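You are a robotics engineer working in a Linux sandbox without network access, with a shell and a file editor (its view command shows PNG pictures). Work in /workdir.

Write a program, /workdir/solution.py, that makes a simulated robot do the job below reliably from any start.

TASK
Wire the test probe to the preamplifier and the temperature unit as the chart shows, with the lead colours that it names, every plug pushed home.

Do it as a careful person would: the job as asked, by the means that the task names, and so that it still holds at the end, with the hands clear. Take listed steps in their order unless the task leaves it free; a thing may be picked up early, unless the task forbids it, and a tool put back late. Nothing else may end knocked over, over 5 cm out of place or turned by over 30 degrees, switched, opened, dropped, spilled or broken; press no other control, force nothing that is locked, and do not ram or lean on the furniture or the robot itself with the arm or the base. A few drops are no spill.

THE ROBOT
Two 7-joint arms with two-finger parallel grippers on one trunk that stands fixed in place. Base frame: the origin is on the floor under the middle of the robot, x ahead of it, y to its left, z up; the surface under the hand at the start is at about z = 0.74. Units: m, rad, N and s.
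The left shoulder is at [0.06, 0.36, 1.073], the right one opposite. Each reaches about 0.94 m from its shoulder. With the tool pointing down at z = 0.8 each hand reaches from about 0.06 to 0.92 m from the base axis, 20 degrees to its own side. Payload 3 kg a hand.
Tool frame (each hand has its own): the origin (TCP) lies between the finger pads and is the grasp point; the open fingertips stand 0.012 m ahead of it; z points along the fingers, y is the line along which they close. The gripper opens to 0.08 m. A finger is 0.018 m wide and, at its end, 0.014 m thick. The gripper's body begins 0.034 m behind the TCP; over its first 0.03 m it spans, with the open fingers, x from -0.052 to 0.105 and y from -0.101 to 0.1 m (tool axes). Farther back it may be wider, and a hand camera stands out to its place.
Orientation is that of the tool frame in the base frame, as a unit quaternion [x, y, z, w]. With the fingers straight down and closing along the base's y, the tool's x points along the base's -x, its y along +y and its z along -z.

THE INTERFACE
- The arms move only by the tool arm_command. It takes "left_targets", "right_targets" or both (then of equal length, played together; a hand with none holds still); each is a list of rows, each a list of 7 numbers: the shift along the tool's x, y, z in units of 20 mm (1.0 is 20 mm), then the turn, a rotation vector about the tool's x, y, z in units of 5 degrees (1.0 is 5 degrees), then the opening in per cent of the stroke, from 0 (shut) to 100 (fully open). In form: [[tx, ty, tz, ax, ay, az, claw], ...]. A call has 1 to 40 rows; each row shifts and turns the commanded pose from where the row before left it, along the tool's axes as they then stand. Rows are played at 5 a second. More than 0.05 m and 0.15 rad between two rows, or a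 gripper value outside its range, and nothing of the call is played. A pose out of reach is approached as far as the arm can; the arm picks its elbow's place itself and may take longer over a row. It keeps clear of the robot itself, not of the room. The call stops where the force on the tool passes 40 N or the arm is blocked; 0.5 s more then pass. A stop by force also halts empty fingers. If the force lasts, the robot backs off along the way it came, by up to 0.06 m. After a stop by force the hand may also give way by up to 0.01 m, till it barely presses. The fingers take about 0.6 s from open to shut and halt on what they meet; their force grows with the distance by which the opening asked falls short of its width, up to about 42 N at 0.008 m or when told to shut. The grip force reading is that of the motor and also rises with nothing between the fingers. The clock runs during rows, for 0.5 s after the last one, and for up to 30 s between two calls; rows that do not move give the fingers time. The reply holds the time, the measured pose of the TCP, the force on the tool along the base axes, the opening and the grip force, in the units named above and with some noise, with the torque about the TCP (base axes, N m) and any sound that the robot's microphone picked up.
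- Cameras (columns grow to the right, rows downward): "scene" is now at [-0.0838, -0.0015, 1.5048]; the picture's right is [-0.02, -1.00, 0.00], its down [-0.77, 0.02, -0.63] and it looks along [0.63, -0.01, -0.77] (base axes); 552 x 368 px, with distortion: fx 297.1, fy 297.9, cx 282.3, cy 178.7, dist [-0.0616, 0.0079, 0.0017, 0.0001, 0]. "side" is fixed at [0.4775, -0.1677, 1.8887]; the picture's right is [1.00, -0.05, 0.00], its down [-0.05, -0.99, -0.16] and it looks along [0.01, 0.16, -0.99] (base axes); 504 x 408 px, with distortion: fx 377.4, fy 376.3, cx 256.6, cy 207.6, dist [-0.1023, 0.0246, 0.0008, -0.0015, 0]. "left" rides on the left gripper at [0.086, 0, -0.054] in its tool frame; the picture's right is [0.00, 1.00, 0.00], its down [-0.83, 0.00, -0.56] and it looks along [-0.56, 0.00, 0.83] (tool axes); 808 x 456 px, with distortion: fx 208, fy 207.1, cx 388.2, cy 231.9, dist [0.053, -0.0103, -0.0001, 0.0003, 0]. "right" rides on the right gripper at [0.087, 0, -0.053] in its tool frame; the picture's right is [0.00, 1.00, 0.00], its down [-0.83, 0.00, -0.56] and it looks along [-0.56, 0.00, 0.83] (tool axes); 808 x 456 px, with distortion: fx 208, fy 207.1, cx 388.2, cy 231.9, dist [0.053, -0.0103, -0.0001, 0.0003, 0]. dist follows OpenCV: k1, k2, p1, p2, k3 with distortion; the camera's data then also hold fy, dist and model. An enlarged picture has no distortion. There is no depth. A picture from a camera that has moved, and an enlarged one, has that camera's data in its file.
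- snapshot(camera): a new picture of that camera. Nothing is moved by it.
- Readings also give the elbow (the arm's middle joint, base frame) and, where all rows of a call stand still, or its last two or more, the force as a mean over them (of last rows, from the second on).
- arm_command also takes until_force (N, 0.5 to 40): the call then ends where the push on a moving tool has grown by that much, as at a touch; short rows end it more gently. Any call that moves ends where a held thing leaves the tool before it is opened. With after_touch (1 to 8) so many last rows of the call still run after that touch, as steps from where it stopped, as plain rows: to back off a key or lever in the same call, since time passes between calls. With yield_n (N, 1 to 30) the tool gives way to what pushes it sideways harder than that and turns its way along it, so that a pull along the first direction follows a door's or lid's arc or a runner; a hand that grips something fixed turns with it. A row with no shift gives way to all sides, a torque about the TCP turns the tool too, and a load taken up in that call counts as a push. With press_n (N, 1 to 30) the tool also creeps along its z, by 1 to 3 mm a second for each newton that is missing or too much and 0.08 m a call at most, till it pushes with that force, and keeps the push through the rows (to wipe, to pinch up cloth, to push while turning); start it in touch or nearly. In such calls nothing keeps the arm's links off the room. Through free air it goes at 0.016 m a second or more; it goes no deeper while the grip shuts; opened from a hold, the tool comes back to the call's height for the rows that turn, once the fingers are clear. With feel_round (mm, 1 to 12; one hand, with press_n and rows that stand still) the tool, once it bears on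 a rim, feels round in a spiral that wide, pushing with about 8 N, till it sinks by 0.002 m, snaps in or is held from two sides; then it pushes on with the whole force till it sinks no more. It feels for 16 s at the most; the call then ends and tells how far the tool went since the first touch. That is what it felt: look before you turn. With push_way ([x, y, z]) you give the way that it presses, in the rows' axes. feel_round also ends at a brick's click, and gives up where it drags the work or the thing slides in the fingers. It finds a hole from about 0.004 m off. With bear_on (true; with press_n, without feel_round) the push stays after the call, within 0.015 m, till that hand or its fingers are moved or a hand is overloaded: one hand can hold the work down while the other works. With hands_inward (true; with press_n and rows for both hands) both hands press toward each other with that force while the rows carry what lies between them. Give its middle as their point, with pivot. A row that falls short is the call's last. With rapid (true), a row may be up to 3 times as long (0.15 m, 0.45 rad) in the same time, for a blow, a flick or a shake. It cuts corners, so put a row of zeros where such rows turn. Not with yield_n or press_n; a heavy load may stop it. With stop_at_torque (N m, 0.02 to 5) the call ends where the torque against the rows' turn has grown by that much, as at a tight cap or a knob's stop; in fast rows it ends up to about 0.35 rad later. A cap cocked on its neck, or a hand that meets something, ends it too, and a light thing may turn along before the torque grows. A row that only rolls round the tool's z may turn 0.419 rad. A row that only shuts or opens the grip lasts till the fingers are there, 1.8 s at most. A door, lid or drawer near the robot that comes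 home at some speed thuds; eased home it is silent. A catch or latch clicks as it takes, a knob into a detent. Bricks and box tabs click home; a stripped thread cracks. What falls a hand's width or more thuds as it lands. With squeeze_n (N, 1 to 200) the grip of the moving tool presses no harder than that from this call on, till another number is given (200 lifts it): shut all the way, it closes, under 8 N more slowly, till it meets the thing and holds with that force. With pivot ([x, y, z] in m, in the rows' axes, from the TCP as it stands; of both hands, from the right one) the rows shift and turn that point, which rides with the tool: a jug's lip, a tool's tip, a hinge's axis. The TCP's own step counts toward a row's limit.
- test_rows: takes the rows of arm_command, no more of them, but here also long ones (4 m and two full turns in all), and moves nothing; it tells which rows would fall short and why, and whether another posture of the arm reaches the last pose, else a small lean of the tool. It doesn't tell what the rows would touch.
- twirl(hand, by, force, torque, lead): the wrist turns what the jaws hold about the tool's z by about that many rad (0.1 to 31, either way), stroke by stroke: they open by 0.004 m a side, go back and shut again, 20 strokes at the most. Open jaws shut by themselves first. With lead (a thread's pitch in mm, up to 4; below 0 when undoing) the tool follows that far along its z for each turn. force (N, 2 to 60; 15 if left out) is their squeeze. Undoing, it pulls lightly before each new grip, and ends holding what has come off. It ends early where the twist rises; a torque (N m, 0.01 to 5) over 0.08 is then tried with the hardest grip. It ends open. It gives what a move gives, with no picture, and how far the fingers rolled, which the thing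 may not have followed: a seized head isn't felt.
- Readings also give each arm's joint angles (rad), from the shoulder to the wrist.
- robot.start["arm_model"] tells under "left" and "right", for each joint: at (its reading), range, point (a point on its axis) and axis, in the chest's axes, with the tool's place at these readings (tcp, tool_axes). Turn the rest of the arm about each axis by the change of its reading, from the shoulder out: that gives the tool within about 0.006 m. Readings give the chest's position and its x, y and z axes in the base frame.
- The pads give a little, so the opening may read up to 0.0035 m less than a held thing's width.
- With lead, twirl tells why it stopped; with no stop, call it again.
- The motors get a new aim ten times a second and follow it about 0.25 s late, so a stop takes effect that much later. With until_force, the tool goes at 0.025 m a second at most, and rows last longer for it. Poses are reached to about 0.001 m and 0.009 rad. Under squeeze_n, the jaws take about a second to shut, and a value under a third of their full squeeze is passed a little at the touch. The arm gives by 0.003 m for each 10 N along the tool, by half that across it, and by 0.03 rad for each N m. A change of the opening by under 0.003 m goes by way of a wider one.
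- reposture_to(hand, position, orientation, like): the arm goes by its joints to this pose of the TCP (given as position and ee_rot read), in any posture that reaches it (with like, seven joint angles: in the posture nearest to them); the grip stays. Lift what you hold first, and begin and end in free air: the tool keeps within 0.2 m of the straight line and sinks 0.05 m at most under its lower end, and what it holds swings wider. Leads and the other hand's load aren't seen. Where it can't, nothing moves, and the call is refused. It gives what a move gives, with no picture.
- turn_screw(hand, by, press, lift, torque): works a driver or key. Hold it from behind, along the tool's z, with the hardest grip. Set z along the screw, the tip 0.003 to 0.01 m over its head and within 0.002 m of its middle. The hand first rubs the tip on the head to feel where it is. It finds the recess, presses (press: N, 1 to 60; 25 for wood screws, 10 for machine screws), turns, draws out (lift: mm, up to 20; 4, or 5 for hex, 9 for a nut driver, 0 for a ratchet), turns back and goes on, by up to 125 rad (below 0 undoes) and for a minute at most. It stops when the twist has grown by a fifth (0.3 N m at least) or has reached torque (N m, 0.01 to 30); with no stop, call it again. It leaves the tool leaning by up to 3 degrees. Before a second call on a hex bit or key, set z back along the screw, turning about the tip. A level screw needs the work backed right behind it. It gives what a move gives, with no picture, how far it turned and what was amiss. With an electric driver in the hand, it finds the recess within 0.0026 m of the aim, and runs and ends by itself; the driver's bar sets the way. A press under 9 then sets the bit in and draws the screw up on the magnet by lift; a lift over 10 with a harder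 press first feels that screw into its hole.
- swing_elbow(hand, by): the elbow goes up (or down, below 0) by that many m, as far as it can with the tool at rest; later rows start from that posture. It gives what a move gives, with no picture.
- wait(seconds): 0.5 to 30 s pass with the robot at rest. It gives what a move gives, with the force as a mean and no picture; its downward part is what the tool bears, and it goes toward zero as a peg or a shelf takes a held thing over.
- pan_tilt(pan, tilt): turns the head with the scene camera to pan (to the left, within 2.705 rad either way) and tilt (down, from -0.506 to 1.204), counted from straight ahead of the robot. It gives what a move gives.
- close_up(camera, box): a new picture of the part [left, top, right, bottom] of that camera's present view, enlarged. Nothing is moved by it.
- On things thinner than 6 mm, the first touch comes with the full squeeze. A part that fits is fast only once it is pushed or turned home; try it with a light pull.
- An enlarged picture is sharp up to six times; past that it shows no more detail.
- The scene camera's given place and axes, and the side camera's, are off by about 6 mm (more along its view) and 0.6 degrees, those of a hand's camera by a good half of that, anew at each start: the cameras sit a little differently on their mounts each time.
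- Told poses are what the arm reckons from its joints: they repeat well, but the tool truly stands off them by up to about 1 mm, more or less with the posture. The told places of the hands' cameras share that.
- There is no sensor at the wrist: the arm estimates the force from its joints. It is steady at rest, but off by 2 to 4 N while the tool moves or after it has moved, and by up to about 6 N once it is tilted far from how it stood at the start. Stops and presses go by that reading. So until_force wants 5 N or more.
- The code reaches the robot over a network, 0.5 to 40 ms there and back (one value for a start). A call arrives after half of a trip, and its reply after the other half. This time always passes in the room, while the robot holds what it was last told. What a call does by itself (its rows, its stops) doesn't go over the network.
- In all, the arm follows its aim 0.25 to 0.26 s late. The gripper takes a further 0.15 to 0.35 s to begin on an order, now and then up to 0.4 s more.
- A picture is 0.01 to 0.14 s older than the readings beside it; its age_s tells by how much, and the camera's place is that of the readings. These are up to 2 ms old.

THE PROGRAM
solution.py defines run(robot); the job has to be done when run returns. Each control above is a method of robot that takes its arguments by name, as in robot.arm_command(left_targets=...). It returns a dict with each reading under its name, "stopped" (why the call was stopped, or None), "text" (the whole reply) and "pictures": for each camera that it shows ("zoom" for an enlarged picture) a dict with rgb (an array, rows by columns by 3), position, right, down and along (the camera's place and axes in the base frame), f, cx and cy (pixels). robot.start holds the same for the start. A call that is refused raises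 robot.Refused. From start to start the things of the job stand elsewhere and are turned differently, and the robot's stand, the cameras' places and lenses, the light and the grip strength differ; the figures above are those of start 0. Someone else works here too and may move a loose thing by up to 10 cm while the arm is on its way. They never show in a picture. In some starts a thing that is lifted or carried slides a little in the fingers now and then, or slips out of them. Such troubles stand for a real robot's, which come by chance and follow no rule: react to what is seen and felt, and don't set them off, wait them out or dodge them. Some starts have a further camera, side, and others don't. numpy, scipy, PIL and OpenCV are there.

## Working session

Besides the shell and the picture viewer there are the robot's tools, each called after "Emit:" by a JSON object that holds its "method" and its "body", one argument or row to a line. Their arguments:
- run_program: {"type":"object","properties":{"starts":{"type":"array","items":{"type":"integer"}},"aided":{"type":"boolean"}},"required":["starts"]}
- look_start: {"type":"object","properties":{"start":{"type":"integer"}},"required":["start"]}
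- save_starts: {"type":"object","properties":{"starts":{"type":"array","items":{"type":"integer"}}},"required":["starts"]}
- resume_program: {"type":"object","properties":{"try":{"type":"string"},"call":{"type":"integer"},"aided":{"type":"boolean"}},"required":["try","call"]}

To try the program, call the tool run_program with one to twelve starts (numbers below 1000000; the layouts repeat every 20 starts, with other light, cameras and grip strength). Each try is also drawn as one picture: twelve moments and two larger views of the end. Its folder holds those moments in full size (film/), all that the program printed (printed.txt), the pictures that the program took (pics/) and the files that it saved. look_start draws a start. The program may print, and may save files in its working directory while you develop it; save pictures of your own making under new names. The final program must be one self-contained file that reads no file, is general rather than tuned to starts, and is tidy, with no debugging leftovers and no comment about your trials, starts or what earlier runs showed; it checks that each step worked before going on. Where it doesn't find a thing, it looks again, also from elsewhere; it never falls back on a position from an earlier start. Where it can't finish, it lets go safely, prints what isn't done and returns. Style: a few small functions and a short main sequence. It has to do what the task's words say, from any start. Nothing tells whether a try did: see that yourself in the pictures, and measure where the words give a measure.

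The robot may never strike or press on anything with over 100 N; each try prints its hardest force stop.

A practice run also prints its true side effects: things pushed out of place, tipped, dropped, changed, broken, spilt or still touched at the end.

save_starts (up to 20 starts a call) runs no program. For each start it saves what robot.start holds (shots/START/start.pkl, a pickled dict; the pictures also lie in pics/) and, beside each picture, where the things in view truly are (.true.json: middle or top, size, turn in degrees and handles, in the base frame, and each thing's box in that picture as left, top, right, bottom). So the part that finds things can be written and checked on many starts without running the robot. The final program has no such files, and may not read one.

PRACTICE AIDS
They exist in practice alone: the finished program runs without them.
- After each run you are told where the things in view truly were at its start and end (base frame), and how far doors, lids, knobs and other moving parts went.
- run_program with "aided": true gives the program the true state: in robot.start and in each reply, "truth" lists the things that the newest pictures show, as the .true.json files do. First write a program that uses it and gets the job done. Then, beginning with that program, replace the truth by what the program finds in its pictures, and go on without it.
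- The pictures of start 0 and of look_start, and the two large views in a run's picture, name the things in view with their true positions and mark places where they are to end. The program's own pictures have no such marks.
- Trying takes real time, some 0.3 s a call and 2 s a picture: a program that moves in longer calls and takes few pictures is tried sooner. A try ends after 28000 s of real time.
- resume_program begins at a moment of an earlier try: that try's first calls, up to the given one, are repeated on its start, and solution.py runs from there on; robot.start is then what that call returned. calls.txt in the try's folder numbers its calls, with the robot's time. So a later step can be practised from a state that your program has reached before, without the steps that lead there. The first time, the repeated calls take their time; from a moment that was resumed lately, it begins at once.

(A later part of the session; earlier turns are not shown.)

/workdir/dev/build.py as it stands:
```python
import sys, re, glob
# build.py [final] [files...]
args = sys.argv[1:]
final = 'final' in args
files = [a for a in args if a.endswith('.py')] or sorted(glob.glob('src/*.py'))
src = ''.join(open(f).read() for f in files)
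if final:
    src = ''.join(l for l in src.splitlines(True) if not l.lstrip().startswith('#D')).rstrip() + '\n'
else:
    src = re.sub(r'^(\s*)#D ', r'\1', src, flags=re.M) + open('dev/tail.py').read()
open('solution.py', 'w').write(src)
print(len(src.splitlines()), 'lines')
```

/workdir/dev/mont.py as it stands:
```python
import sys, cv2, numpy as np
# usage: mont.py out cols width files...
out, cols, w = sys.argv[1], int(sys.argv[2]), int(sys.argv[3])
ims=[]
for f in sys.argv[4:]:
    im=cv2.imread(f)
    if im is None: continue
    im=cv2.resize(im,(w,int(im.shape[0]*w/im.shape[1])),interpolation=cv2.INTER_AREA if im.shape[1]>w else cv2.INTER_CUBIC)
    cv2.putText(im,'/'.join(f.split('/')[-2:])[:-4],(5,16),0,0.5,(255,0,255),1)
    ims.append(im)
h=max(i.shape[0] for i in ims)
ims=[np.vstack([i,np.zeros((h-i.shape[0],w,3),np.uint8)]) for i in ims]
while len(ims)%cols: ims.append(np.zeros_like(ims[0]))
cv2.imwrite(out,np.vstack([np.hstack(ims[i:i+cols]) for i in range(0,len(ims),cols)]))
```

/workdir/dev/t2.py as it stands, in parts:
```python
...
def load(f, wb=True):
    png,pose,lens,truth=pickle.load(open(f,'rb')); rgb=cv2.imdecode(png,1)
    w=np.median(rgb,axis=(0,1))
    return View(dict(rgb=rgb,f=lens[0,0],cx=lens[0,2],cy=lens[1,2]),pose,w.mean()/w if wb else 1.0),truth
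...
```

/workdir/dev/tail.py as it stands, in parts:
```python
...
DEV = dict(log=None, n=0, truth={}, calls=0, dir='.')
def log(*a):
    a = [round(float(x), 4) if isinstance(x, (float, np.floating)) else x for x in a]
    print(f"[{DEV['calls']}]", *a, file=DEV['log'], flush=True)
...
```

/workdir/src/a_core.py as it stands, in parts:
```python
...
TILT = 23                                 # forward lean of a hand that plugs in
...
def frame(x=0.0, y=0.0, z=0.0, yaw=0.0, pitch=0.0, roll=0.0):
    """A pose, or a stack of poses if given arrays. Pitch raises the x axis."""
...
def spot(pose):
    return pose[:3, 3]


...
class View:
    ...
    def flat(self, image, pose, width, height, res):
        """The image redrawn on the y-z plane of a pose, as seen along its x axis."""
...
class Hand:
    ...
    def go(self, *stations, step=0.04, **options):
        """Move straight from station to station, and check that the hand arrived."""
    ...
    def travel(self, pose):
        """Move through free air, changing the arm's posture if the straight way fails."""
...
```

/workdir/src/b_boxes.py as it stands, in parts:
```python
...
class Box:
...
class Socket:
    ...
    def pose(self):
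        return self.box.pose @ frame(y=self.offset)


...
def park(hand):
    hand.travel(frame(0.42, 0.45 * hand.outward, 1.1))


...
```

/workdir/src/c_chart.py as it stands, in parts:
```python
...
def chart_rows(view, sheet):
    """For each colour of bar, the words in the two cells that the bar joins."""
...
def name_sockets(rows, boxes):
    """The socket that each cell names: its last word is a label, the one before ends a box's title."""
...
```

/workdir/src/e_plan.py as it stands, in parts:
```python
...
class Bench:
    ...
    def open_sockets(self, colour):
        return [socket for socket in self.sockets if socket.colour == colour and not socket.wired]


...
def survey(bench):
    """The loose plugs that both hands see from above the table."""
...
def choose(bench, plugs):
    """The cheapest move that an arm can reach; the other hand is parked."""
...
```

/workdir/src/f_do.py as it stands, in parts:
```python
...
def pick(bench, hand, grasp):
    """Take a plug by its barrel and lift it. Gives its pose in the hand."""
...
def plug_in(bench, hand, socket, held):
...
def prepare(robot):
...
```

View /workdir/v/m.jpg

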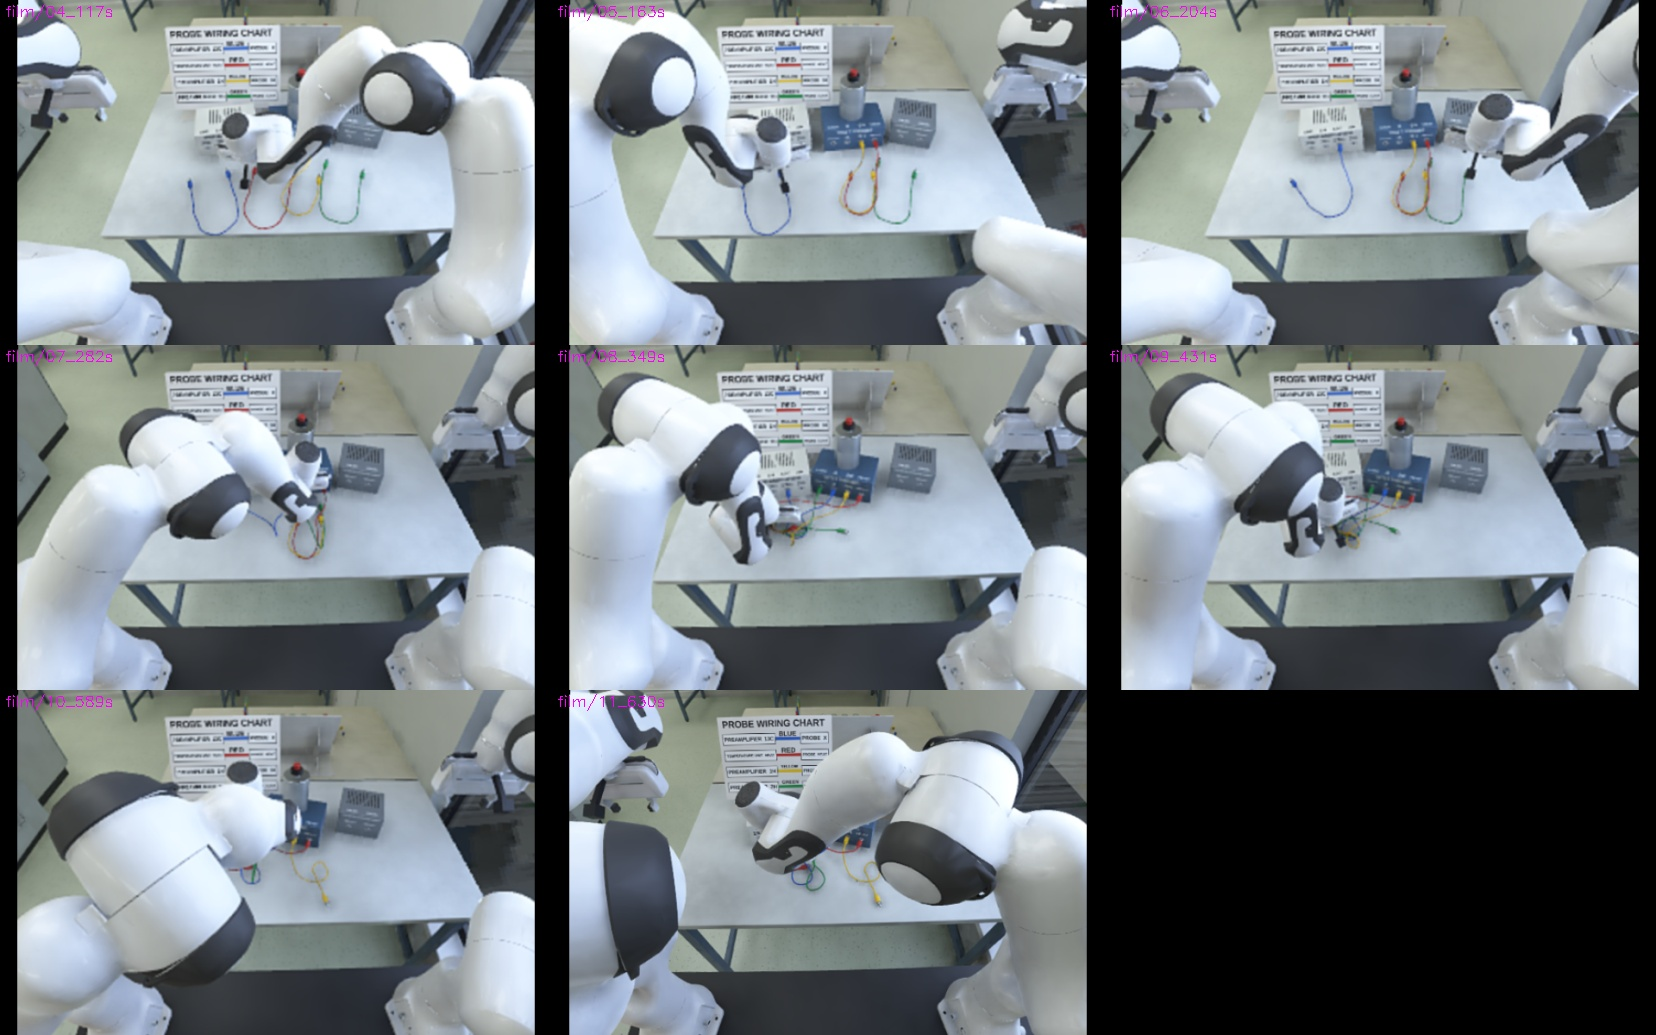

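```bash
cd /workdir && ls runs/011_start1 shots | head -60; cat dev/t2.py dev/t5.py; python3 - <<'E'
import json,glob
d=json.load(open(sorted(glob.glob('shots/0/pics/*scene*.true.json'))[0]))
print(json.dumps(d)[:2500])
E
```

```text
runs/011_start1:
boxes.pkl
calls.txt
chart_hand.view
chart_scene.view
d016_face.jpg
d019_face.jpg
d022_face.jpg
film
film.png
log.txt
over_left.view
over_right.view
pics
plug_blue_0.view
plug_blue_1.view
plug_green_0.view
plug_green_1.view
plug_red_0.view
plug_red_1.view
plug_yellow_0.view
plug_yellow_1.view
printed.txt
rec.pkl
solution.py

shots:
0
1
10
11
12
13
14
15
16
17
18
19
2
3
4
5
6
7
8
9
import sys,glob,pickle,json,re,time; sys.path.insert(0,'.'); sys.path.insert(0,'dev')
import solution as S
from solution import *
S.DEV['log']=sys.stdout
def load(f, wb=True):
    png,pose,lens,truth=pickle.load(open(f,'rb')); rgb=cv2.imdecode(png,1)
    w=np.median(rgb,axis=(0,1))
    return View(dict(rgb=rgb,f=lens[0,0],cx=lens[0,2],cy=lens[1,2]),pose,w.mean()/w if wb else 1.0),truth
if __name__=='__main__':
  for d in sorted(glob.glob('runs/011_*')):
    boxes=[Box(*b) for b in pickle.load(open(d+'/boxes.pkl','rb'))]
    v,_=load(d+'/chart_hand.view',False)
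    x,y=spot(boxes[0].pose)[:2]
    rows=chart_rows(v,frame(x+0.27,y,0.94,pitch=-30))
    print(d,[(c,len(a),len(b)) for c,(a,b) in rows.items()])
    try: name_sockets(rows,boxes)
    except Snag as e: print(e)
import sys; sys.path.insert(0,'dev')
from t2 import *
S.DEV['log']=open('/dev/null','w')
def draw(v,c,poses,k=3,half=70):
    u0=v.pixels(place(poses[0],[-0.004,0,0]))[0].astype(int); s=v.lens[0,0]/norm(spot(poses[0])-spot(v.pose))*0.024; s=int(s)
    M=np.array([[200/s,0,200-u0[0]*200/s],[0,200/s,200-u0[1]*200/s]])
    im=cv2.warpAffine(v.rgb,M,(400,400),flags=cv2.INTER_CUBIC).clip(0,255).astype(np.uint8)
    ti=np.repeat((cv2.warpAffine(v.tint(c),M,(400,400))*350).clip(0,255).astype(np.uint8)[...,None],3,2)
    for p,col in zip(poses,((255,0,255),(0,255,255))):
        for u in v.pixels(place(p,plug_outline(p,spot(v.pose))[0])):
            for i in (im,ti): cv2.circle(i,tuple(np.round(M@[*u,1]).astype(int).tolist()),1,col,-1)
    return im,ti
if __name__=='__main__':
  rows=[]
  for st,c in ((0,'red'),(3,'yellow'),(10,'green')):
    d=f'runs/011_start{st}'
    (v0,(t,)),(v1,_)=load(f'{d}/plug_{c}_0.view'),load(f'{d}/plug_{c}_1.view'); T=true_pose(t); print(t)
    p,sc=fit_plug([v0,v1],c,T,[0.002,0.001,0.002,2,4])
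    rows.append(np.hstack([*draw(v0,c,[T,p]),*draw(v1,c,[T,p])]))
  cv2.imwrite('v/m.png',np.vstack(rows)[...,::-1])
{"time_s": 0.0, "things": [{"name": "blue lead", "centre": [0.381, 0.192, 0.743], "corners": [[0.306, 0.218, 0.742], [0.34, 0.128, 0.742], [0.503, 0.162, 0.748], [0.464, 0.287, 0.748]], "top_z": 0.748, "box": [184, 190, 236, 251]}, {"name": "blue plug", "centre": [0.485, 0.294, 0.748], "size": [0.016, 0.016, 0.05], "yaw": -73.0, "tilt": 90, "foot_top_z": [0.74, 0.756], "box": [181, 189, 187, 202]}, {"name": "blue plug", "centre": [0.525, 0.168, 0.748], "size": [0.016, 0.016, 0.05], "yaw": -73.0, "tilt": 90, "foot_top_z": [0.74, 0.756], "box": [222, 180, 228, 190]}, {"name": "red lead", "centre": [0.399, 0.036, 0.743], "corners": [[0.326, 0.008, 0.742], [0.491, -0.049, 0.748], [0.516, 0.08, 0.748], [0.339, 0.085, 0.742]], "top_z": 0.748, "box": [241, 187, 293, 244]}, {"name": "red plug", "centre": [0.539, 0.076, 0.748], "size": [0.016, 0.016, 0.05], "yaw": -101.0, "tilt": 90, "foot_top_z": [0.74, 0.756], "box": [250, 175, 257, 188]}, {"name": "red plug", "centre": [0.513, -0.054, 0.748], "size": [0.016, 0.016, 0.05], "yaw": -102.0, "tilt": 90, "foot_top_z": [0.74, 0.756], "box": [290, 180, 297, 193]}, {"name": "yellow lead", "centre": [0.362, -0.055, 0.744], "corners": [[0.301, -0.094, 0.742], [0.462, -0.138, 0.748], [0.474, -0.006, 0.748], [0.306, -0.002, 0.746]], "top_z": 0.748, "box": [271, 197, 321, 256]}, {"name": "yellow plug", "centre": [0.497, -0.01, 0.748], "size": [0.016, 0.016, 0.05], "yaw": -100.0, "tilt": 90, "foot_top_z": [0.739, 0.757], "box": [277, 185, 283, 197]}, {"name": "yellow plug", "centre": [0.484, -0.141, 0.748], "size": [0.016, 0.016, 0.05], "yaw": -99.0, "tilt": 90, "foot_top_z": [0.74, 0.756], "box": [319, 187, 324, 200]}, {"name":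 "green lead", "centre": [0.413, -0.199, 0.743], "corners": [[0.332, -0.223, 0.742], [0.49, -0.289, 0.748], [0.541, -0.168, 0.748], [0.355, -0.145, 0.742]], "top_z": 0.748, "box": [322, 180, 368, 239]}, {"name": "green plug", "centre": [0.562, -0.177, 0.748], "size": [0.016, 0.016, 0.05], "yaw": -113.0, "tilt": 90, "foot_top_z": [0.74, 0.756], "box": [326, 169, 333, 180]}, {"name": "green plug", "centre": [0.511, -0.298, 0.748], "size": [0.016, 0.016, 0.05], "yaw": -113.0, "tilt": 90, "foot_top_z": [0.74, 0.756], "box": [365, 181, 371, 191]}, {"name": "preamplifier", "centre": [0.699, 0.181, 0.793], "size": [0.22, 0.15, 0.107], "yaw": -82.0, "tilt": 0, "foot_top_z": [0.74, 0.847], "box": [189, 110, 258, 166]}, {"name": "temperature unit", "centre": [0.724, -0.322, 0.793], "size": [0.16, 0.15, 0.107], "y
```

```bash
cd /workdir && cat > dev/t7.py <<'E'
import sys; sys.path.insert(0,'dev')
from t2 import *
S.DEV['log']=open('/dev/null','w')
ims=[]
for d in sorted(glob.glob('runs/011_*')):
    boxes=[Box(*b) for b in pickle.load(open(d+'/boxes.pkl','rb'))]
    v,_=load(d+'/chart_hand.view',False)
    x,y=spot(boxes[0].pose)[:2]
    so=name_sockets(chart_rows(v,frame(x+0.27,y,0.94,pitch=-30)),boxes)
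    print(d[5:],' '.join(f"{s.colour[0]}({s.pose[0,3]:.2f},{s.pose[1,3]:.2f})" for s in sorted(so,key=lambda s:-s.pose[1,3])))
    front=min(b.pose[0,3] for b in boxes); mid=np.mean([b.pose[1,3] for b in boxes])
    ab=frame(front-0.1,mid,0.744,pitch=-90)
    l,r=[load(f'{d}/over_{s}.view')[0] for s in ('left','right')]
    a,b=[w.flat(w.rgb,ab,0.95,0.42,0.0012) for w in (l,r)]
    h=a.shape[1]//2
    im=np.hstack([a[:,:h],b[:,h:]]).clip(0,255).astype(np.uint8).copy()
    cv2.putText(im,d[9:],(5,20),0,0.6,(255,0,255),2)
    ims.append(im)
cv2.imwrite('v/m.jpg',np.vstack([np.hstack(ims[i:i+2]) for i in range(0,10,2)])[...,::-1])
E
python3 dev/t7.py
```

```text
011_start0 y(0.62,0.20) b(0.63,0.15) g(0.64,0.10) g(0.63,-0.02) b(0.63,-0.07) y(0.64,-0.12) r(0.64,-0.17) r(0.66,-0.27)
011_start1 y(0.63,0.31) b(0.63,0.26) g(0.63,0.21) g(0.63,0.09) b(0.63,0.04) y(0.63,-0.01) r(0.63,-0.06) r(0.63,-0.18)
011_start10 y(0.56,0.19) b(0.56,0.14) g(0.56,0.09) g(0.59,-0.01) b(0.59,-0.06) y(0.59,-0.11) r(0.59,-0.16) r(0.67,-0.26)
011_start12 y(0.72,0.32) b(0.72,0.27) g(0.72,0.22) g(0.72,0.12) b(0.72,0.07) y(0.72,0.02) r(0.72,-0.03) r(0.71,-0.13)
011_start15 y(0.57,0.13) b(0.56,0.08) g(0.56,0.03) g(0.57,-0.07) b(0.57,-0.12) y(0.58,-0.17) r(0.58,-0.22) r(0.63,-0.31)
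011_start19 y(0.66,0.13) b(0.67,0.08) g(0.68,0.03) g(0.69,-0.07) b(0.69,-0.12) y(0.69,-0.17) r(0.68,-0.22) r(0.74,-0.32)
011_start2 y(0.57,0.25) b(0.57,0.21) g(0.58,0.16) g(0.60,0.06) b(0.59,0.01) y(0.59,-0.04) r(0.59,-0.09) r(0.60,-0.21)
011_start3 y(0.58,0.36) b(0.58,0.31) g(0.58,0.26) g(0.59,0.16) b(0.59,0.11) y(0.59,0.06) r(0.59,0.01) r(0.58,-0.11)
011_start5 y(0.61,0.29) b(0.61,0.24) g(0.61,0.19) g(0.61,0.09) b(0.61,0.04) y(0.61,-0.01) r(0.61,-0.06) r(0.65,-0.18)
011_start7 y(0.59,0.29) b(0.59,0.24) g(0.58,0.19) g(0.59,0.09) b(0.59,0.04) y(0.60,-0.01) r(0.60,-0.06) r(0.60,-0.16)
```

View /workdir/v/m.jpg

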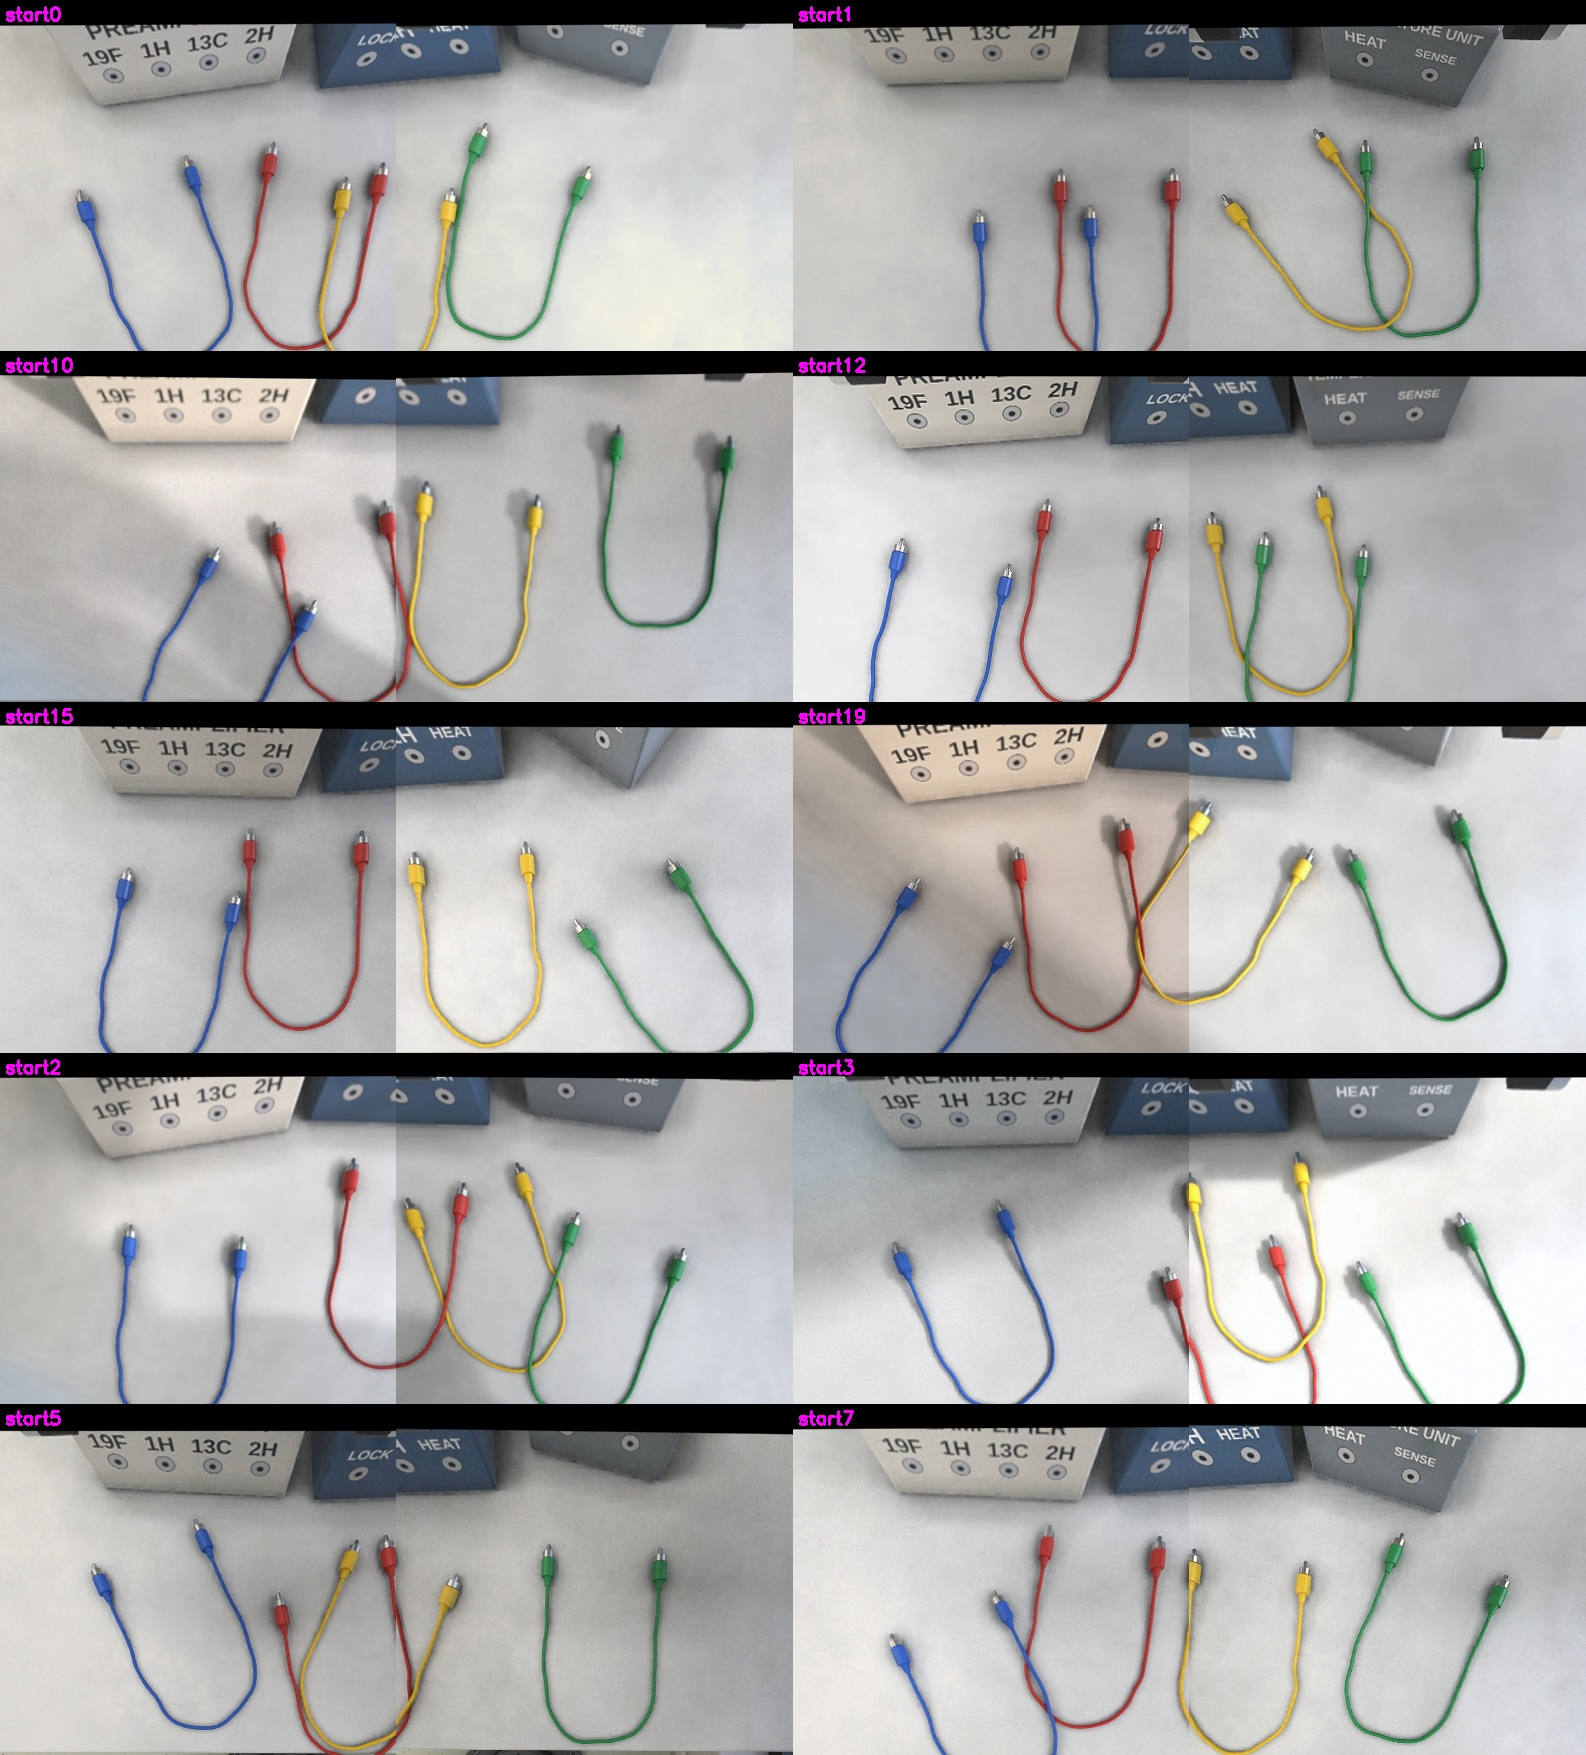

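```bash
cd /workdir && cat > dev/x4.py <<'E'

def shot(robot, *cams):
    for c in cams:
        robot.snapshot(camera=c)
def truths(colour):
    return ' '.join(f"({t['centre'][0]:.3f} {t['centre'][1]:.3f} {t['centre'][2]:.3f} y{(t['yaw']+270)%360-180:.0f} t{t.get('tilt')})" for t in DEV['truth'] if t['name'] == colour + ' plug')
def run(robot):
    bench = prepare(robot)
    for colour in ('red', 'yellow', 'blue', 'green'):
        plugs = [p for p in survey(bench) if p.colour == colour]
        hand, grasp, socket = choose(bench, plugs)
        other = [h for h in bench.hands if h is not hand][0]
        held = pick(bench, hand, grasp)
        second = [s for s in bench.open_sockets(colour) if s is not socket][0]
        front = min(box.pose[0, 3] for box in bench.boxes)
        x, y = front - 0.11, second.pose[1, 3]
        log('TARGET', x, y)
        other.travel(frame(0.42, y + 0.42 * other.outward, 1.05, yaw=-80 * other.outward, pitch=35))
        top = frame(x + 0.08, y, 1.27, pitch=TILT)
        hand.go(frame(x + 0.03, (y + hand.goal[1, 3]) / 2, 1.1, pitch=TILT), top, until_force=8, step=0.025)
        shot(robot, other.side, 'scene'); log('TOP', truths(colour))
        for dx, z in ((0, 1.21), (-0.04, 1.17), (-0.10, 1.12), (-0.13, 1.06)):
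            hand.go(frame(x + 0.08 + dx, y, z, pitch=TILT), step=0.01)
            shot(robot, other.side); log('LAY', truths(colour))
        park(other)
        plug_in(bench, hand, socket, held)
        plugs = [p for p in survey(bench) if p.colour == colour]
        hand, grasp, socket = choose(bench, plugs)
        plug_in(bench, hand, socket, pick(bench, hand, grasp))
    survey(bench)
E
python3 dev/build.py src/*.py dev/x4.py
```

```text
1031 lines
```

Emit:
{"method": "run_program", "body": {
  "starts": [0,1],
  "aided": true
}}

```text
start 0: the program ran to its end; ended at 76 s after 65 calls; force stops 0; side effects: coax red a is still touched; picture: runs/013_start0/film.png
truly, at the start (base frame, m): blue lead middle [0.381, 0.192, 0.743]; blue plug middle [0.485, 0.294, 0.748], turned -73.0 degrees; blue plug middle [0.525, 0.168, 0.748], turned -73.0 degrees; red lead middle [0.399, 0.036, 0.743]; red plug middle [0.539, 0.076, 0.748], turned -101.0 degrees; red plug middle [0.513, -0.054, 0.748], turned -102.0 degrees; yellow lead middle [0.362, -0.055, 0.744]; yellow plug middle [0.497, -0.01, 0.748], turned -100.0 degrees; yellow plug middle [0.484, -0.141, 0.748], turned -99.0 degrees; green lead middle [0.413, -0.199, 0.743]; green plug middle [0.562, -0.177, 0.748], turned -113.0 degrees; green plug middle [0.511, -0.298, 0.748], turned -113.0 degrees; preamplifier middle [0.699, 0.181, 0.793], turned -82.0 degrees; temperature unit middle [0.724, -0.322, 0.793], turned -105.0 degrees; test probe middle [0.707, -0.088, 0.88], turned -85.0 degrees; wiring chart middle [0.899, 0.19, 0.903], turned -90.0 degrees
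truly, at the end (base frame, m): blue lead middle [0.381, 0.192, 0.743]; blue plug middle [0.485, 0.294, 0.748], turned -73.0 degrees; blue plug middle [0.525, 0.168, 0.748], turned -73.0 degrees; red lead middle [0.406, 0.033, 0.781]; red plug middle [0.539, 0.075, 0.866], turned -101.0 degrees; red plug middle [0.513, -0.057, 0.748], turned -99.0 degrees; yellow lead middle [0.363, -0.054, 0.745]; yellow plug middle [0.497, -0.011, 0.748], turned -100.0 degrees; yellow plug middle [0.484, -0.141, 0.748], turned -99.0 degrees; green lead middle [0.413, -0.199, 0.743]; green plug middle [0.562, -0.177, 0.748], turned -113.0 degrees; green plug middle [0.511, -0.298, 0.748], turned -113.0 degrees; preamplifier middle [0.699, 0.181, 0.793], turned -82.0 degrees; test probe middle [0.707, -0.088, 0.88], turned -85.0 degrees; wiring chart middle [0.899, 0.19, 0.903], turned -90.0 degrees
Traceback (most recent call last):
  File "solution.py", line 1020, in run
    try: _run(robot)
         ~~~~^^^^^^^
  File "solution.py", line 967, in run
    other.travel(frame(0.42, y + 0.42 * other.outward, 1.05, yaw=-80 * other.outward, pitch=35))
    ~~~~~~~~~~~~^^^^^^^^^^^^^^^^^^^^^^^^^^^^^^^^^^^^^^^^^^^^^^^^^^^^^^^^^^^^^^^^^^^^^^^^^^^^^^^^
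  File "solution.py", line 189, in travel
    raise Snag(f"the {self.side} arm found no way ({refusal})") from None
<run_path>.Snag: the left arm found no way (it found no way there; nothing moved)

start 1: the program ran to its end; ended at 77 s after 65 calls; force stops 0; side effects: coax red a is still touched; picture: runs/013_start1/film.png
truly, at the start (base frame, m): blue lead middle [0.326, 0.208, 0.744]; blue plug middle [0.454, 0.278, 0.748], turned -88.0 degrees; blue plug middle [0.458, 0.148, 0.748], turned -88.0 degrees; red lead middle [0.371, 0.117, 0.743]; red plug middle [0.501, 0.183, 0.748], turned -90.0 degrees; red plug middle [0.501, 0.05, 0.748], turned -90.0 degrees; yellow lead middle [0.412, -0.161, 0.744]; yellow plug middle [0.476, -0.029, 0.748], turned -54.0 degrees; yellow plug middle [0.554, -0.136, 0.748], turned -54.0 degrees; green lead middle [0.409, -0.252, 0.743]; green plug middle [0.537, -0.183, 0.748], turned -88.0 degrees; green plug middle [0.54, -0.315, 0.748], turned -89.0 degrees; temperature unit middle [0.692, -0.233, 0.793], turned -104.0 degrees; test probe middle [0.705, 0.015, 0.88], turned -90.0 degrees; preamplifier middle [0.707, 0.286, 0.793], turned -89.0 degrees; wiring chart middle [0.896, 0.305, 0.903], turned -90.0 degrees
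truly, at the end (base frame, m): blue lead middle [0.326, 0.208, 0.746]; blue plug middle [0.454, 0.278, 0.748], turned -88.0 degrees; blue plug middle [0.458, 0.148, 0.748], turned -88.0 degrees; red lead middle [0.381, 0.122, 0.776]; red plug middle [0.502, 0.182, 0.864], turned -90.0 degrees; red plug middle [0.501, 0.048, 0.748], turned -90.0 degrees; yellow lead middle [0.412, -0.161, 0.744]; yellow plug middle [0.476, -0.029, 0.748], turned -54.0 degrees; yellow plug middle [0.554, -0.136, 0.748], turned -54.0 degrees; green lead middle [0.409, -0.252, 0.743]; green plug middle [0.537, -0.183, 0.748], turned -88.0 degrees; green plug middle [0.54, -0.315, 0.748], turned -89.0 degrees; preamplifier middle [0.707, 0.286, 0.793], turned -89.0 degrees; test probe middle [0.705, 0.015, 0.88], turned -90.0 degrees; wiring chart middle [0.896, 0.305, 0.903], turned -90.0 degrees
Traceback (most recent call last):
  File "solution.py", line 1020, in run
    try: _run(robot)
         ~~~~^^^^^^^
  File "solution.py", line 967, in run
    other.travel(frame(0.42, y + 0.42 * other.outward, 1.05, yaw=-80 * other.outward, pitch=35))
    ~~~~~~~~~~~~^^^^^^^^^^^^^^^^^^^^^^^^^^^^^^^^^^^^^^^^^^^^^^^^^^^^^^^^^^^^^^^^^^^^^^^^^^^^^^^^
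  File "solution.py", line 189, in travel
    raise Snag(f"the {self.side} arm found no way ({refusal})") from None
<run_path>.Snag: the left arm found no way (it found no way there; nothing moved)
```

```bash
cd /workdir; for s in 0 1; do grep -E "CHOOSE|SURVEY|SNAG|TARGET|TOP|LAY|Snag|Error" runs/013_start$s/log.txt | cut -c1-260; done
```

```text
[50] SURVEY g(0.5102 -0.2976 0.7480 y-23.4 ) b(0.5238 0.1701 0.7480 y18.1 ) r(0.5381 0.0779 0.7480 y-10.8 ) g(0.5610 -0.1761 0.7480 y-22.4 ) y(0.4971 -0.0082 0.7480 y-9.8 ) y(0.4831 -0.1408 0.7480 y-9.1 ) b(0.4833 0.2958 0.7480 y18.4 ) r(0.5142 -0.0512 0.7480 
[53] CHOOSE 0.3242 right red (0.5381 0.0779 0.7480 y-10.8 p-0.0 r0.0) skew 0 clutter 0.0 (0.6443 -0.1673 0.7863 y5.5 p-0.0 r0.0)
[63] TARGET 0.5141 -0.2691
    raise Snag(f"the {self.side} arm found no way ({refusal})") from None
<run_path>.Snag: the left arm found no way (it found no way there; nothing moved)
[50] SURVEY g(0.5348 -0.1846 0.7480 y2.1 ) b(0.4517 0.2786 0.7480 y2.2 ) y(0.5522 -0.1377 0.7480 y36.0 ) r(0.4988 0.1831 0.7480 y-0.1 ) b(0.4564 0.1478 0.7480 y1.1 ) g(0.5385 -0.3167 0.7480 y1.1 ) y(0.4744 -0.0299 0.7480 y36.8 ) r(0.4991 0.0514 0.7480 y-0.2 )
[53] CHOOSE 0.3491 right red (0.4988 0.1831 0.7480 y-0.1 p-0.0 r0.0) skew 0 clutter 0.0 (0.6348 -0.0592 0.7850 y0.4 p-0.0 r0.0)
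[63] TARGET 0.5089 -0.182
    raise Snag(f"the {self.side} arm found no way ({refusal})") from None
<run_path>.Snag: the left arm found no way (it found no way there; nothing moved)
```

```bash
cd /workdir && python3 - <<'E'
s=open('dev/x4.py').read()
s=s.replace("        other.travel(frame(0.42, y + 0.42 * other.outward, 1.05, yaw=-80 * other.outward, pitch=35))\n","        other.travel(frame(0.5, np.clip(y + 0.5 * other.outward, -0.5, 0.5), 1.1, roll=-45 * other.outward, pitch=-25))\n")
open('dev/x4.py','w').write(s)
E
python3 dev/build.py src/*.py dev/x4.py
```

```text
1031 lines
```

Emit:
{"method": "run_program", "body": {
  "starts": [0,1],
  "aided": true
}}

```text
start 0: the program ran to its end; ended at 193 s after 161 calls; force stops 0; side effects: none; picture: runs/014_start0/film.png
truly, at the start (base frame, m): blue lead middle [0.381, 0.192, 0.743]; blue plug middle [0.485, 0.294, 0.748], turned -73.0 degrees; blue plug middle [0.525, 0.168, 0.748], turned -73.0 degrees; red lead middle [0.399, 0.036, 0.743]; red plug middle [0.539, 0.076, 0.748], turned -101.0 degrees; red plug middle [0.513, -0.054, 0.748], turned -102.0 degrees; yellow lead middle [0.362, -0.055, 0.744]; yellow plug middle [0.497, -0.01, 0.748], turned -100.0 degrees; yellow plug middle [0.484, -0.141, 0.748], turned -99.0 degrees; green lead middle [0.413, -0.199, 0.743]; green plug middle [0.562, -0.177, 0.748], turned -113.0 degrees; green plug middle [0.511, -0.298, 0.748], turned -113.0 degrees; preamplifier middle [0.699, 0.181, 0.793], turned -82.0 degrees; temperature unit middle [0.724, -0.322, 0.793], turned -105.0 degrees; test probe middle [0.707, -0.088, 0.88], turned -85.0 degrees; wiring chart middle [0.899, 0.19, 0.903], turned -90.0 degrees
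truly, at the end (base frame, m): blue lead middle [0.381, 0.192, 0.743]; blue plug middle [0.485, 0.294, 0.748], turned -73.0 degrees; blue plug middle [0.525, 0.168, 0.748], turned -73.0 degrees; red lead middle [0.513, -0.199, 0.762]; red plug middle [0.629, -0.17, 0.784], turned -85.0 degrees; red plug middle [0.646, -0.265, 0.785], turned -105.0 degrees; yellow lead middle [0.381, -0.079, 0.743]; yellow plug middle [0.504, -0.127, 0.748], turned -134.0 degrees; yellow plug middle [0.483, -0.144, 0.748], turned -97.0 degrees; green lead middle [0.412, -0.2, 0.743]; green plug middle [0.562, -0.177, 0.748], turned -110.0 degrees; green plug middle [0.511, -0.298, 0.748], turned -113.0 degrees; test probe middle [0.707, -0.088, 0.88], turned -85.0 degrees; temperature unit middle [0.724, -0.322, 0.793], turned -105.0 degrees; preamplifier middle [0.699, 0.181, 0.793], turned -82.0 degrees
Traceback (most recent call last):
  File "solution.py", line 1020, in run
    try: _run(robot)
         ~~~~^^^^^^^
  File "solution.py", line 962, in run
    held = pick(bench, hand, grasp)
  File "solution.py", line 798, in pick
    measure(hand, grasp)
    ~~~~~~~^^^^^^^^^^^^^
  File "solution.py", line 781, in measure
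    raise Snag("the plug is no longer there")
<run_path>.Snag: the plug is no longer there

start 1: the program ran to its end; ended at 154 s after 121 calls; force stops 0; side effects: coax red a is still touched; picture: runs/014_start1/film.png
truly, at the start (base frame, m): blue lead middle [0.326, 0.208, 0.744]; blue plug middle [0.454, 0.278, 0.748], turned -88.0 degrees; blue plug middle [0.458, 0.148, 0.748], turned -88.0 degrees; red lead middle [0.371, 0.117, 0.743]; red plug middle [0.501, 0.183, 0.748], turned -90.0 degrees; red plug middle [0.501, 0.05, 0.748], turned -90.0 degrees; yellow lead middle [0.412, -0.161, 0.744]; yellow plug middle [0.476, -0.029, 0.748], turned -54.0 degrees; yellow plug middle [0.554, -0.136, 0.748], turned -54.0 degrees; green lead middle [0.409, -0.252, 0.743]; green plug middle [0.537, -0.183, 0.748], turned -88.0 degrees; green plug middle [0.54, -0.315, 0.748], turned -89.0 degrees; temperature unit middle [0.692, -0.233, 0.793], turned -104.0 degrees; test probe middle [0.705, 0.015, 0.88], turned -90.0 degrees; preamplifier middle [0.707, 0.286, 0.793], turned -89.0 degrees; wiring chart middle [0.896, 0.305, 0.903], turned -90.0 degrees
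truly, at the end (base frame, m): blue lead middle [0.419, 0.09, 0.743]; blue plug middle [0.455, 0.272, 0.748], turned -32.0 degrees; blue plug middle [0.577, 0.05, 0.748], turned -66.0 degrees; red lead middle [0.448, -0.074, 0.779]; red plug middle [0.602, -0.061, 0.863], turned -90.0 degrees; red plug middle [0.499, -0.202, 0.748], turned -125.0 degrees; yellow lead middle [0.412, -0.162, 0.744]; yellow plug middle [0.477, -0.031, 0.748], turned -56.0 degrees; yellow plug middle [0.556, -0.139, 0.748], turned -53.0 degrees; green lead middle [0.409, -0.252, 0.743]; green plug middle [0.537, -0.183, 0.748], turned -88.0 degrees; green plug middle [0.54, -0.315, 0.748], turned -89.0 degrees; test probe middle [0.705, 0.015, 0.88], turned -90.0 degrees; temperature unit middle [0.692, -0.233, 0.793], turned -104.0 degrees; preamplifier middle [0.707, 0.286, 0.793], turned -89.0 degrees
Traceback (most recent call last):
  File "solution.py", line 1020, in run
    try: _run(robot)
         ~~~~^^^^^^^
  File "solution.py", line 975, in run
    plug_in(bench, hand, socket, held)
    ~~~~~~~^^^^^^^^^^^^^^^^^^^^^^^^^^^
  File "solution.py", line 883, in plug_in
    raise Snag("the plug did not go in")
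<run_path>.Snag: the plug did not go in
```

```bash
cd /workdir; for s in 0 1; do grep -E "CHOOSE|SURVEY|SNAG|TARGET|TOP|LAY|Snag|Error" runs/014_start$s/log.txt | cut -c1-260; done
```

```text
[50] SURVEY g(0.5104 -0.2972 0.7480 y-23.2 ) b(0.5238 0.1706 0.7480 y18.1 ) r(0.5380 0.0785 0.7480 y-10.6 ) g(0.5611 -0.1756 0.7480 y-22.5 ) y(0.4969 -0.0076 0.7480 y-9.8 ) y(0.4832 -0.1404 0.7480 y-9.1 ) b(0.4833 0.2963 0.7480 y18.3 ) r(0.5140 -0.0505 0.7480 
[53] CHOOSE 0.3243 right red (0.5380 0.0785 0.7480 y-10.6 p-0.0 r0.0) skew 0 clutter 0.0 (0.6438 -0.1680 0.7852 y5.2 p-0.0 r0.0)
[63] TARGET 0.5144 -0.2679
[68] TOP (0.606 -0.268 1.262 y0 t93) (0.539 -0.231 0.812 y-179 t5)
[70] LAY (0.607 -0.268 1.202 y0 t93) (0.530 -0.264 0.764 y-163 t13)
[72] LAY (0.567 -0.267 1.163 y0 t93) (0.519 -0.261 0.759 y-171 t44)
[74] LAY (0.507 -0.267 1.113 y0 t93) (0.504 -0.262 0.754 y-147 t61)
[76] LAY (0.478 -0.267 1.053 y0 t93) (0.500 -0.262 0.749 y-153 t83)
[110] SURVEY g(0.5101 -0.2973 0.7480 y-23.4 ) r(0.5078 -0.2581 0.7480 y-8.8 ) b(0.5239 0.1700 0.7480 y18.3 ) g(0.5610 -0.1761 0.7480 y-20.4 ) y(0.4826 -0.1425 0.7480 y-8.6 ) y(0.5026 -0.1249 0.7480 y-45.3 ) b(0.4833 0.2956 0.7480 y18.6 )
[113] CHOOSE 0.3041 right red (0.5078 -0.2581 0.7480 y-8.8 p-0.0 r0.0) skew 0 clutter 0.0 (0.6613 -0.2679 0.7849 y-14.7 p-0.0 r0.0)
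[155] SURVEY g(0.5097 -0.2974 0.7480 y-23.1 ) b(0.5240 0.1708 0.7480 y17.9 ) g(0.5609 -0.1762 0.7480 y-20.2 ) y(0.4825 -0.1433 0.7480 y-5.2 ) y(0.5025 -0.1248 0.7480 y-44.8 ) b(0.4835 0.2966 0.7480 y18.5 )
[158] CHOOSE 3.8234 right yellow (0.4825 -0.1433 0.7480 y-5.2 p-0.0 r0.0) skew 30 clutter 0.1605 (0.6390 -0.1196 0.7848 y5.4 p-0.0 r0.0)
    raise Snag("the plug is no longer there")
<run_path>.Snag: the plug is no longer there
[50] SURVEY g(0.5348 -0.1851 0.7480 y1.9 ) b(0.4519 0.2786 0.7480 y2.3 ) y(0.5520 -0.1383 0.7480 y35.9 ) r(0.4992 0.1830 0.7480 y-0.1 ) b(0.4569 0.1477 0.7480 y1.6 ) g(0.5387 -0.3172 0.7480 y0.9 ) y(0.4743 -0.0307 0.7480 y36.6 ) r(0.4997 0.0511 0.7480 y-0.2 )
[53] CHOOSE 0.3492 right red (0.4992 0.1830 0.7480 y-0.1 p-0.0 r0.0) skew 0 clutter 0.0 (0.6351 -0.0590 0.7851 y0.4 p-0.0 r0.0)
[63] TARGET 0.5088 -0.183
[68] TOP (0.602 -0.183 1.262 y0 t90) (0.510 -0.188 0.815 y-180 t2)
[70] LAY (0.603 -0.183 1.202 y0 t90) (0.511 -0.190 0.767 y179 t6)
[72] LAY (0.563 -0.183 1.162 y0 t90) (0.497 -0.190 0.760 y-167 t37)
[74] LAY (0.503 -0.183 1.112 y0 t90) (0.497 -0.190 0.760 y-167 t37)
[76] LAY (0.473 -0.183 1.054 y0 t90) (0.497 -0.190 0.760 y-167 t37)
    raise Snag("the plug did not go in")
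<run_path>.Snag: the plug did not go in
```

```bash
cd /workdir && ls runs/014_start1/pics | sed -n 1,200p | tr '\n' ' '; python3 dev/mont.py v/m.jpg 3 640 runs/014_start1/pics/06[78]_*.png runs/014_start1/pics/07[026]_*.png runs/014_start0/pics/06[7]_*.png runs/014_start0/pics/076_*.png runs/014_start0/pics/15[25]_*.png;  sed -n '/^\[76\]/,$p' runs/014_start1/log.txt | grep -vE "^\[[0-9]+\]    t=" | cut -c1-220 | head -60
```

```text
000_left.json 000_left.png 000_right.json 000_right.png 000_scene.json 000_scene.png 000_side.json 000_side.png 008_zoom.json 008_zoom.png 013_zoom.json 013_zoom.png 019_zoom.json 019_zoom.png 025_zoom.json 025_zoom.png 031_zoom.json 031_zoom.png 037_zoom.json 037_zoom.png 043_zoom.json 043_zoom.png 049_zoom.json 049_zoom.png 055_zoom.json 055_zoom.png 059_zoom.json 059_zoom.png 066_zoom.json 066_zoom.png 068_zoom.json 068_zoom.png 080_left.json 080_left.png 081_scene.json 081_scene.png 083_left.json 083_left.png 085_left.json 085_left.png 088_left.json 088_left.png 090_left.json 090_left.png 095_zoom.json 095_zoom.png 098_zoom.json 098_zoom.png 112_zoom.json 112_zoom.png 127_zoom.json 127_zoom.png [76] LAY (0.473 -0.183 1.054 y0 t90) (0.497 -0.190 0.760 y-167 t37)
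[81] align 19 18 18 rms 0.0032 (0.6346 0.0156 0.7862 y0.4 p-0.0 r0.0)
[81] STANCE (0.6101 -0.0596 0.7930 y0.4 p23.0 r0.0) 0.0065
[83] align 19 3 3 rms 0.0026 (0.6346 0.0152 0.7854 y0.4 p-0.0 r0.0)
[83] SIGHT (0.0000 -0.0000 -0.0001 y0.0 p0.4 r-0.0) 0.3697 box (-0.0000 -0.0004 -0.0008 y0.1 p-0.0 r0.0) true in hand T[ 2.7  0.1 -1.7] y-0 tilt93
[86] push 13.7 0.0 [0. 0.] 
[87] push 12.3 0.5 [0.1 0. ] 
[88] push 10.8 3.3 [-0.5 -0.5] 
[89] push 9.0 3.8 [1.3 0. ] 
[90] push 8.4 8.0 [-0.4  1.7] 
[91] push 8.0 9.2 [-0.6  2. ] 
[92] push 7.4 10.7 [-0.9  2.8] 
[94] STANCE (0.6101 -0.0596 0.7930 y0.4 p23.0 r0.0) 0.0065
[96] align 19 3 3 rms 0.0039 (0.6326 0.0146 0.7857 y3.2 p-0.0 r0.0)
[96] SIGHT (0.0000 -0.0000 -0.0005 y0.0 p-1.1 r0.0) 0.3764 box (-0.0020 -0.0010 -0.0005 y2.8 p-0.0 r0.0) true in hand T[ 3.6  0.1 -2.2] y-0 tilt91
[99] push 13.9 0.0 [0. 0.] 
[100] push 11.7 2.2 [-0.6 -1. ] 
[101] push 10.2 3.6 [-1.3 -0.6] 
[102] push 9.3 6.9 [-1.7  0.2] 
[103] push 8.8 8.1 [-1.4  0.9] 
[104] push 8.1 9.5 [-1.4  1.2] 
[105] push 7.8 10.5 [-0.9  1.3] 
[107] STANCE (0.6101 -0.0596 0.7930 y0.4 p23.0 r0.0) 0.0065
[109] align 19 3 3 rms 0.1166 (0.6347 0.0149 0.7858 y-0.1 p-0.0 r0.0)
[109] SIGHT (0.0000 -0.0000 -0.0003 y-0.0 p-0.9 r0.0) 0.367 box (0.0001 -0.0007 -0.0005 y-0.5 p-0.0 r0.0) true in hand T[ 2.7 -0.4 -1.4] y-1 tilt92
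[112] push 13.7 0.0 [0. 0.] 
[113] push 12.1 1.6 [ 0.4 -0.8] 
[114] push 10.2 2.8 [-1.4 -0.7] 
[115] push 9.4 4.7 [-2.2  0.1] 
[116] push 8.5 7.4 [-1.9  1. ] 
[117] push 8.1 9.1 [-1.5  1.2] 
[118] push 7.1 10.4 [-1.6  2. ] 
[121] Traceback (most recent call last):
  File "solution.py", line 1020, in run
    try: _run(robot)
         ~~~~^^^^^^^
  File "solution.py", line 975, in run
    plug_in(bench, hand, socket, held)
    ~~~~~~~^^^^^^^^^^^^^^^^^^^^^^^^^^^
  File "solution.py", line 883, in plug_in
    raise Snag("the plug did not go in")
<run_path>.Snag: the plug did not go in

[121] cpu 16.5668[ WARN:0@0.025] global loadsave.cpp:275 findDecoder imread_('runs/014_start1/pics/07[026]_*.png'): can't open/read file: check file path/integrity
[ WARN:0@0.025] global loadsave.cpp:275 findDecoder imread_('runs/014_start0/pics/06[7]_*.png'): can't open/read file: check file path/integrity
[ WARN:0@0.025] global loadsave.cpp:275 findDecoder imread_('runs/014_start0/pics/076_*.png'): can't open/read file: check file path/integrity
[ WARN:0@0.025] global loadsave.cpp:275 findDecoder imread_('runs/014_start0/pics/15[25]_*.png'): can't open/read file: check file path/integrity
```

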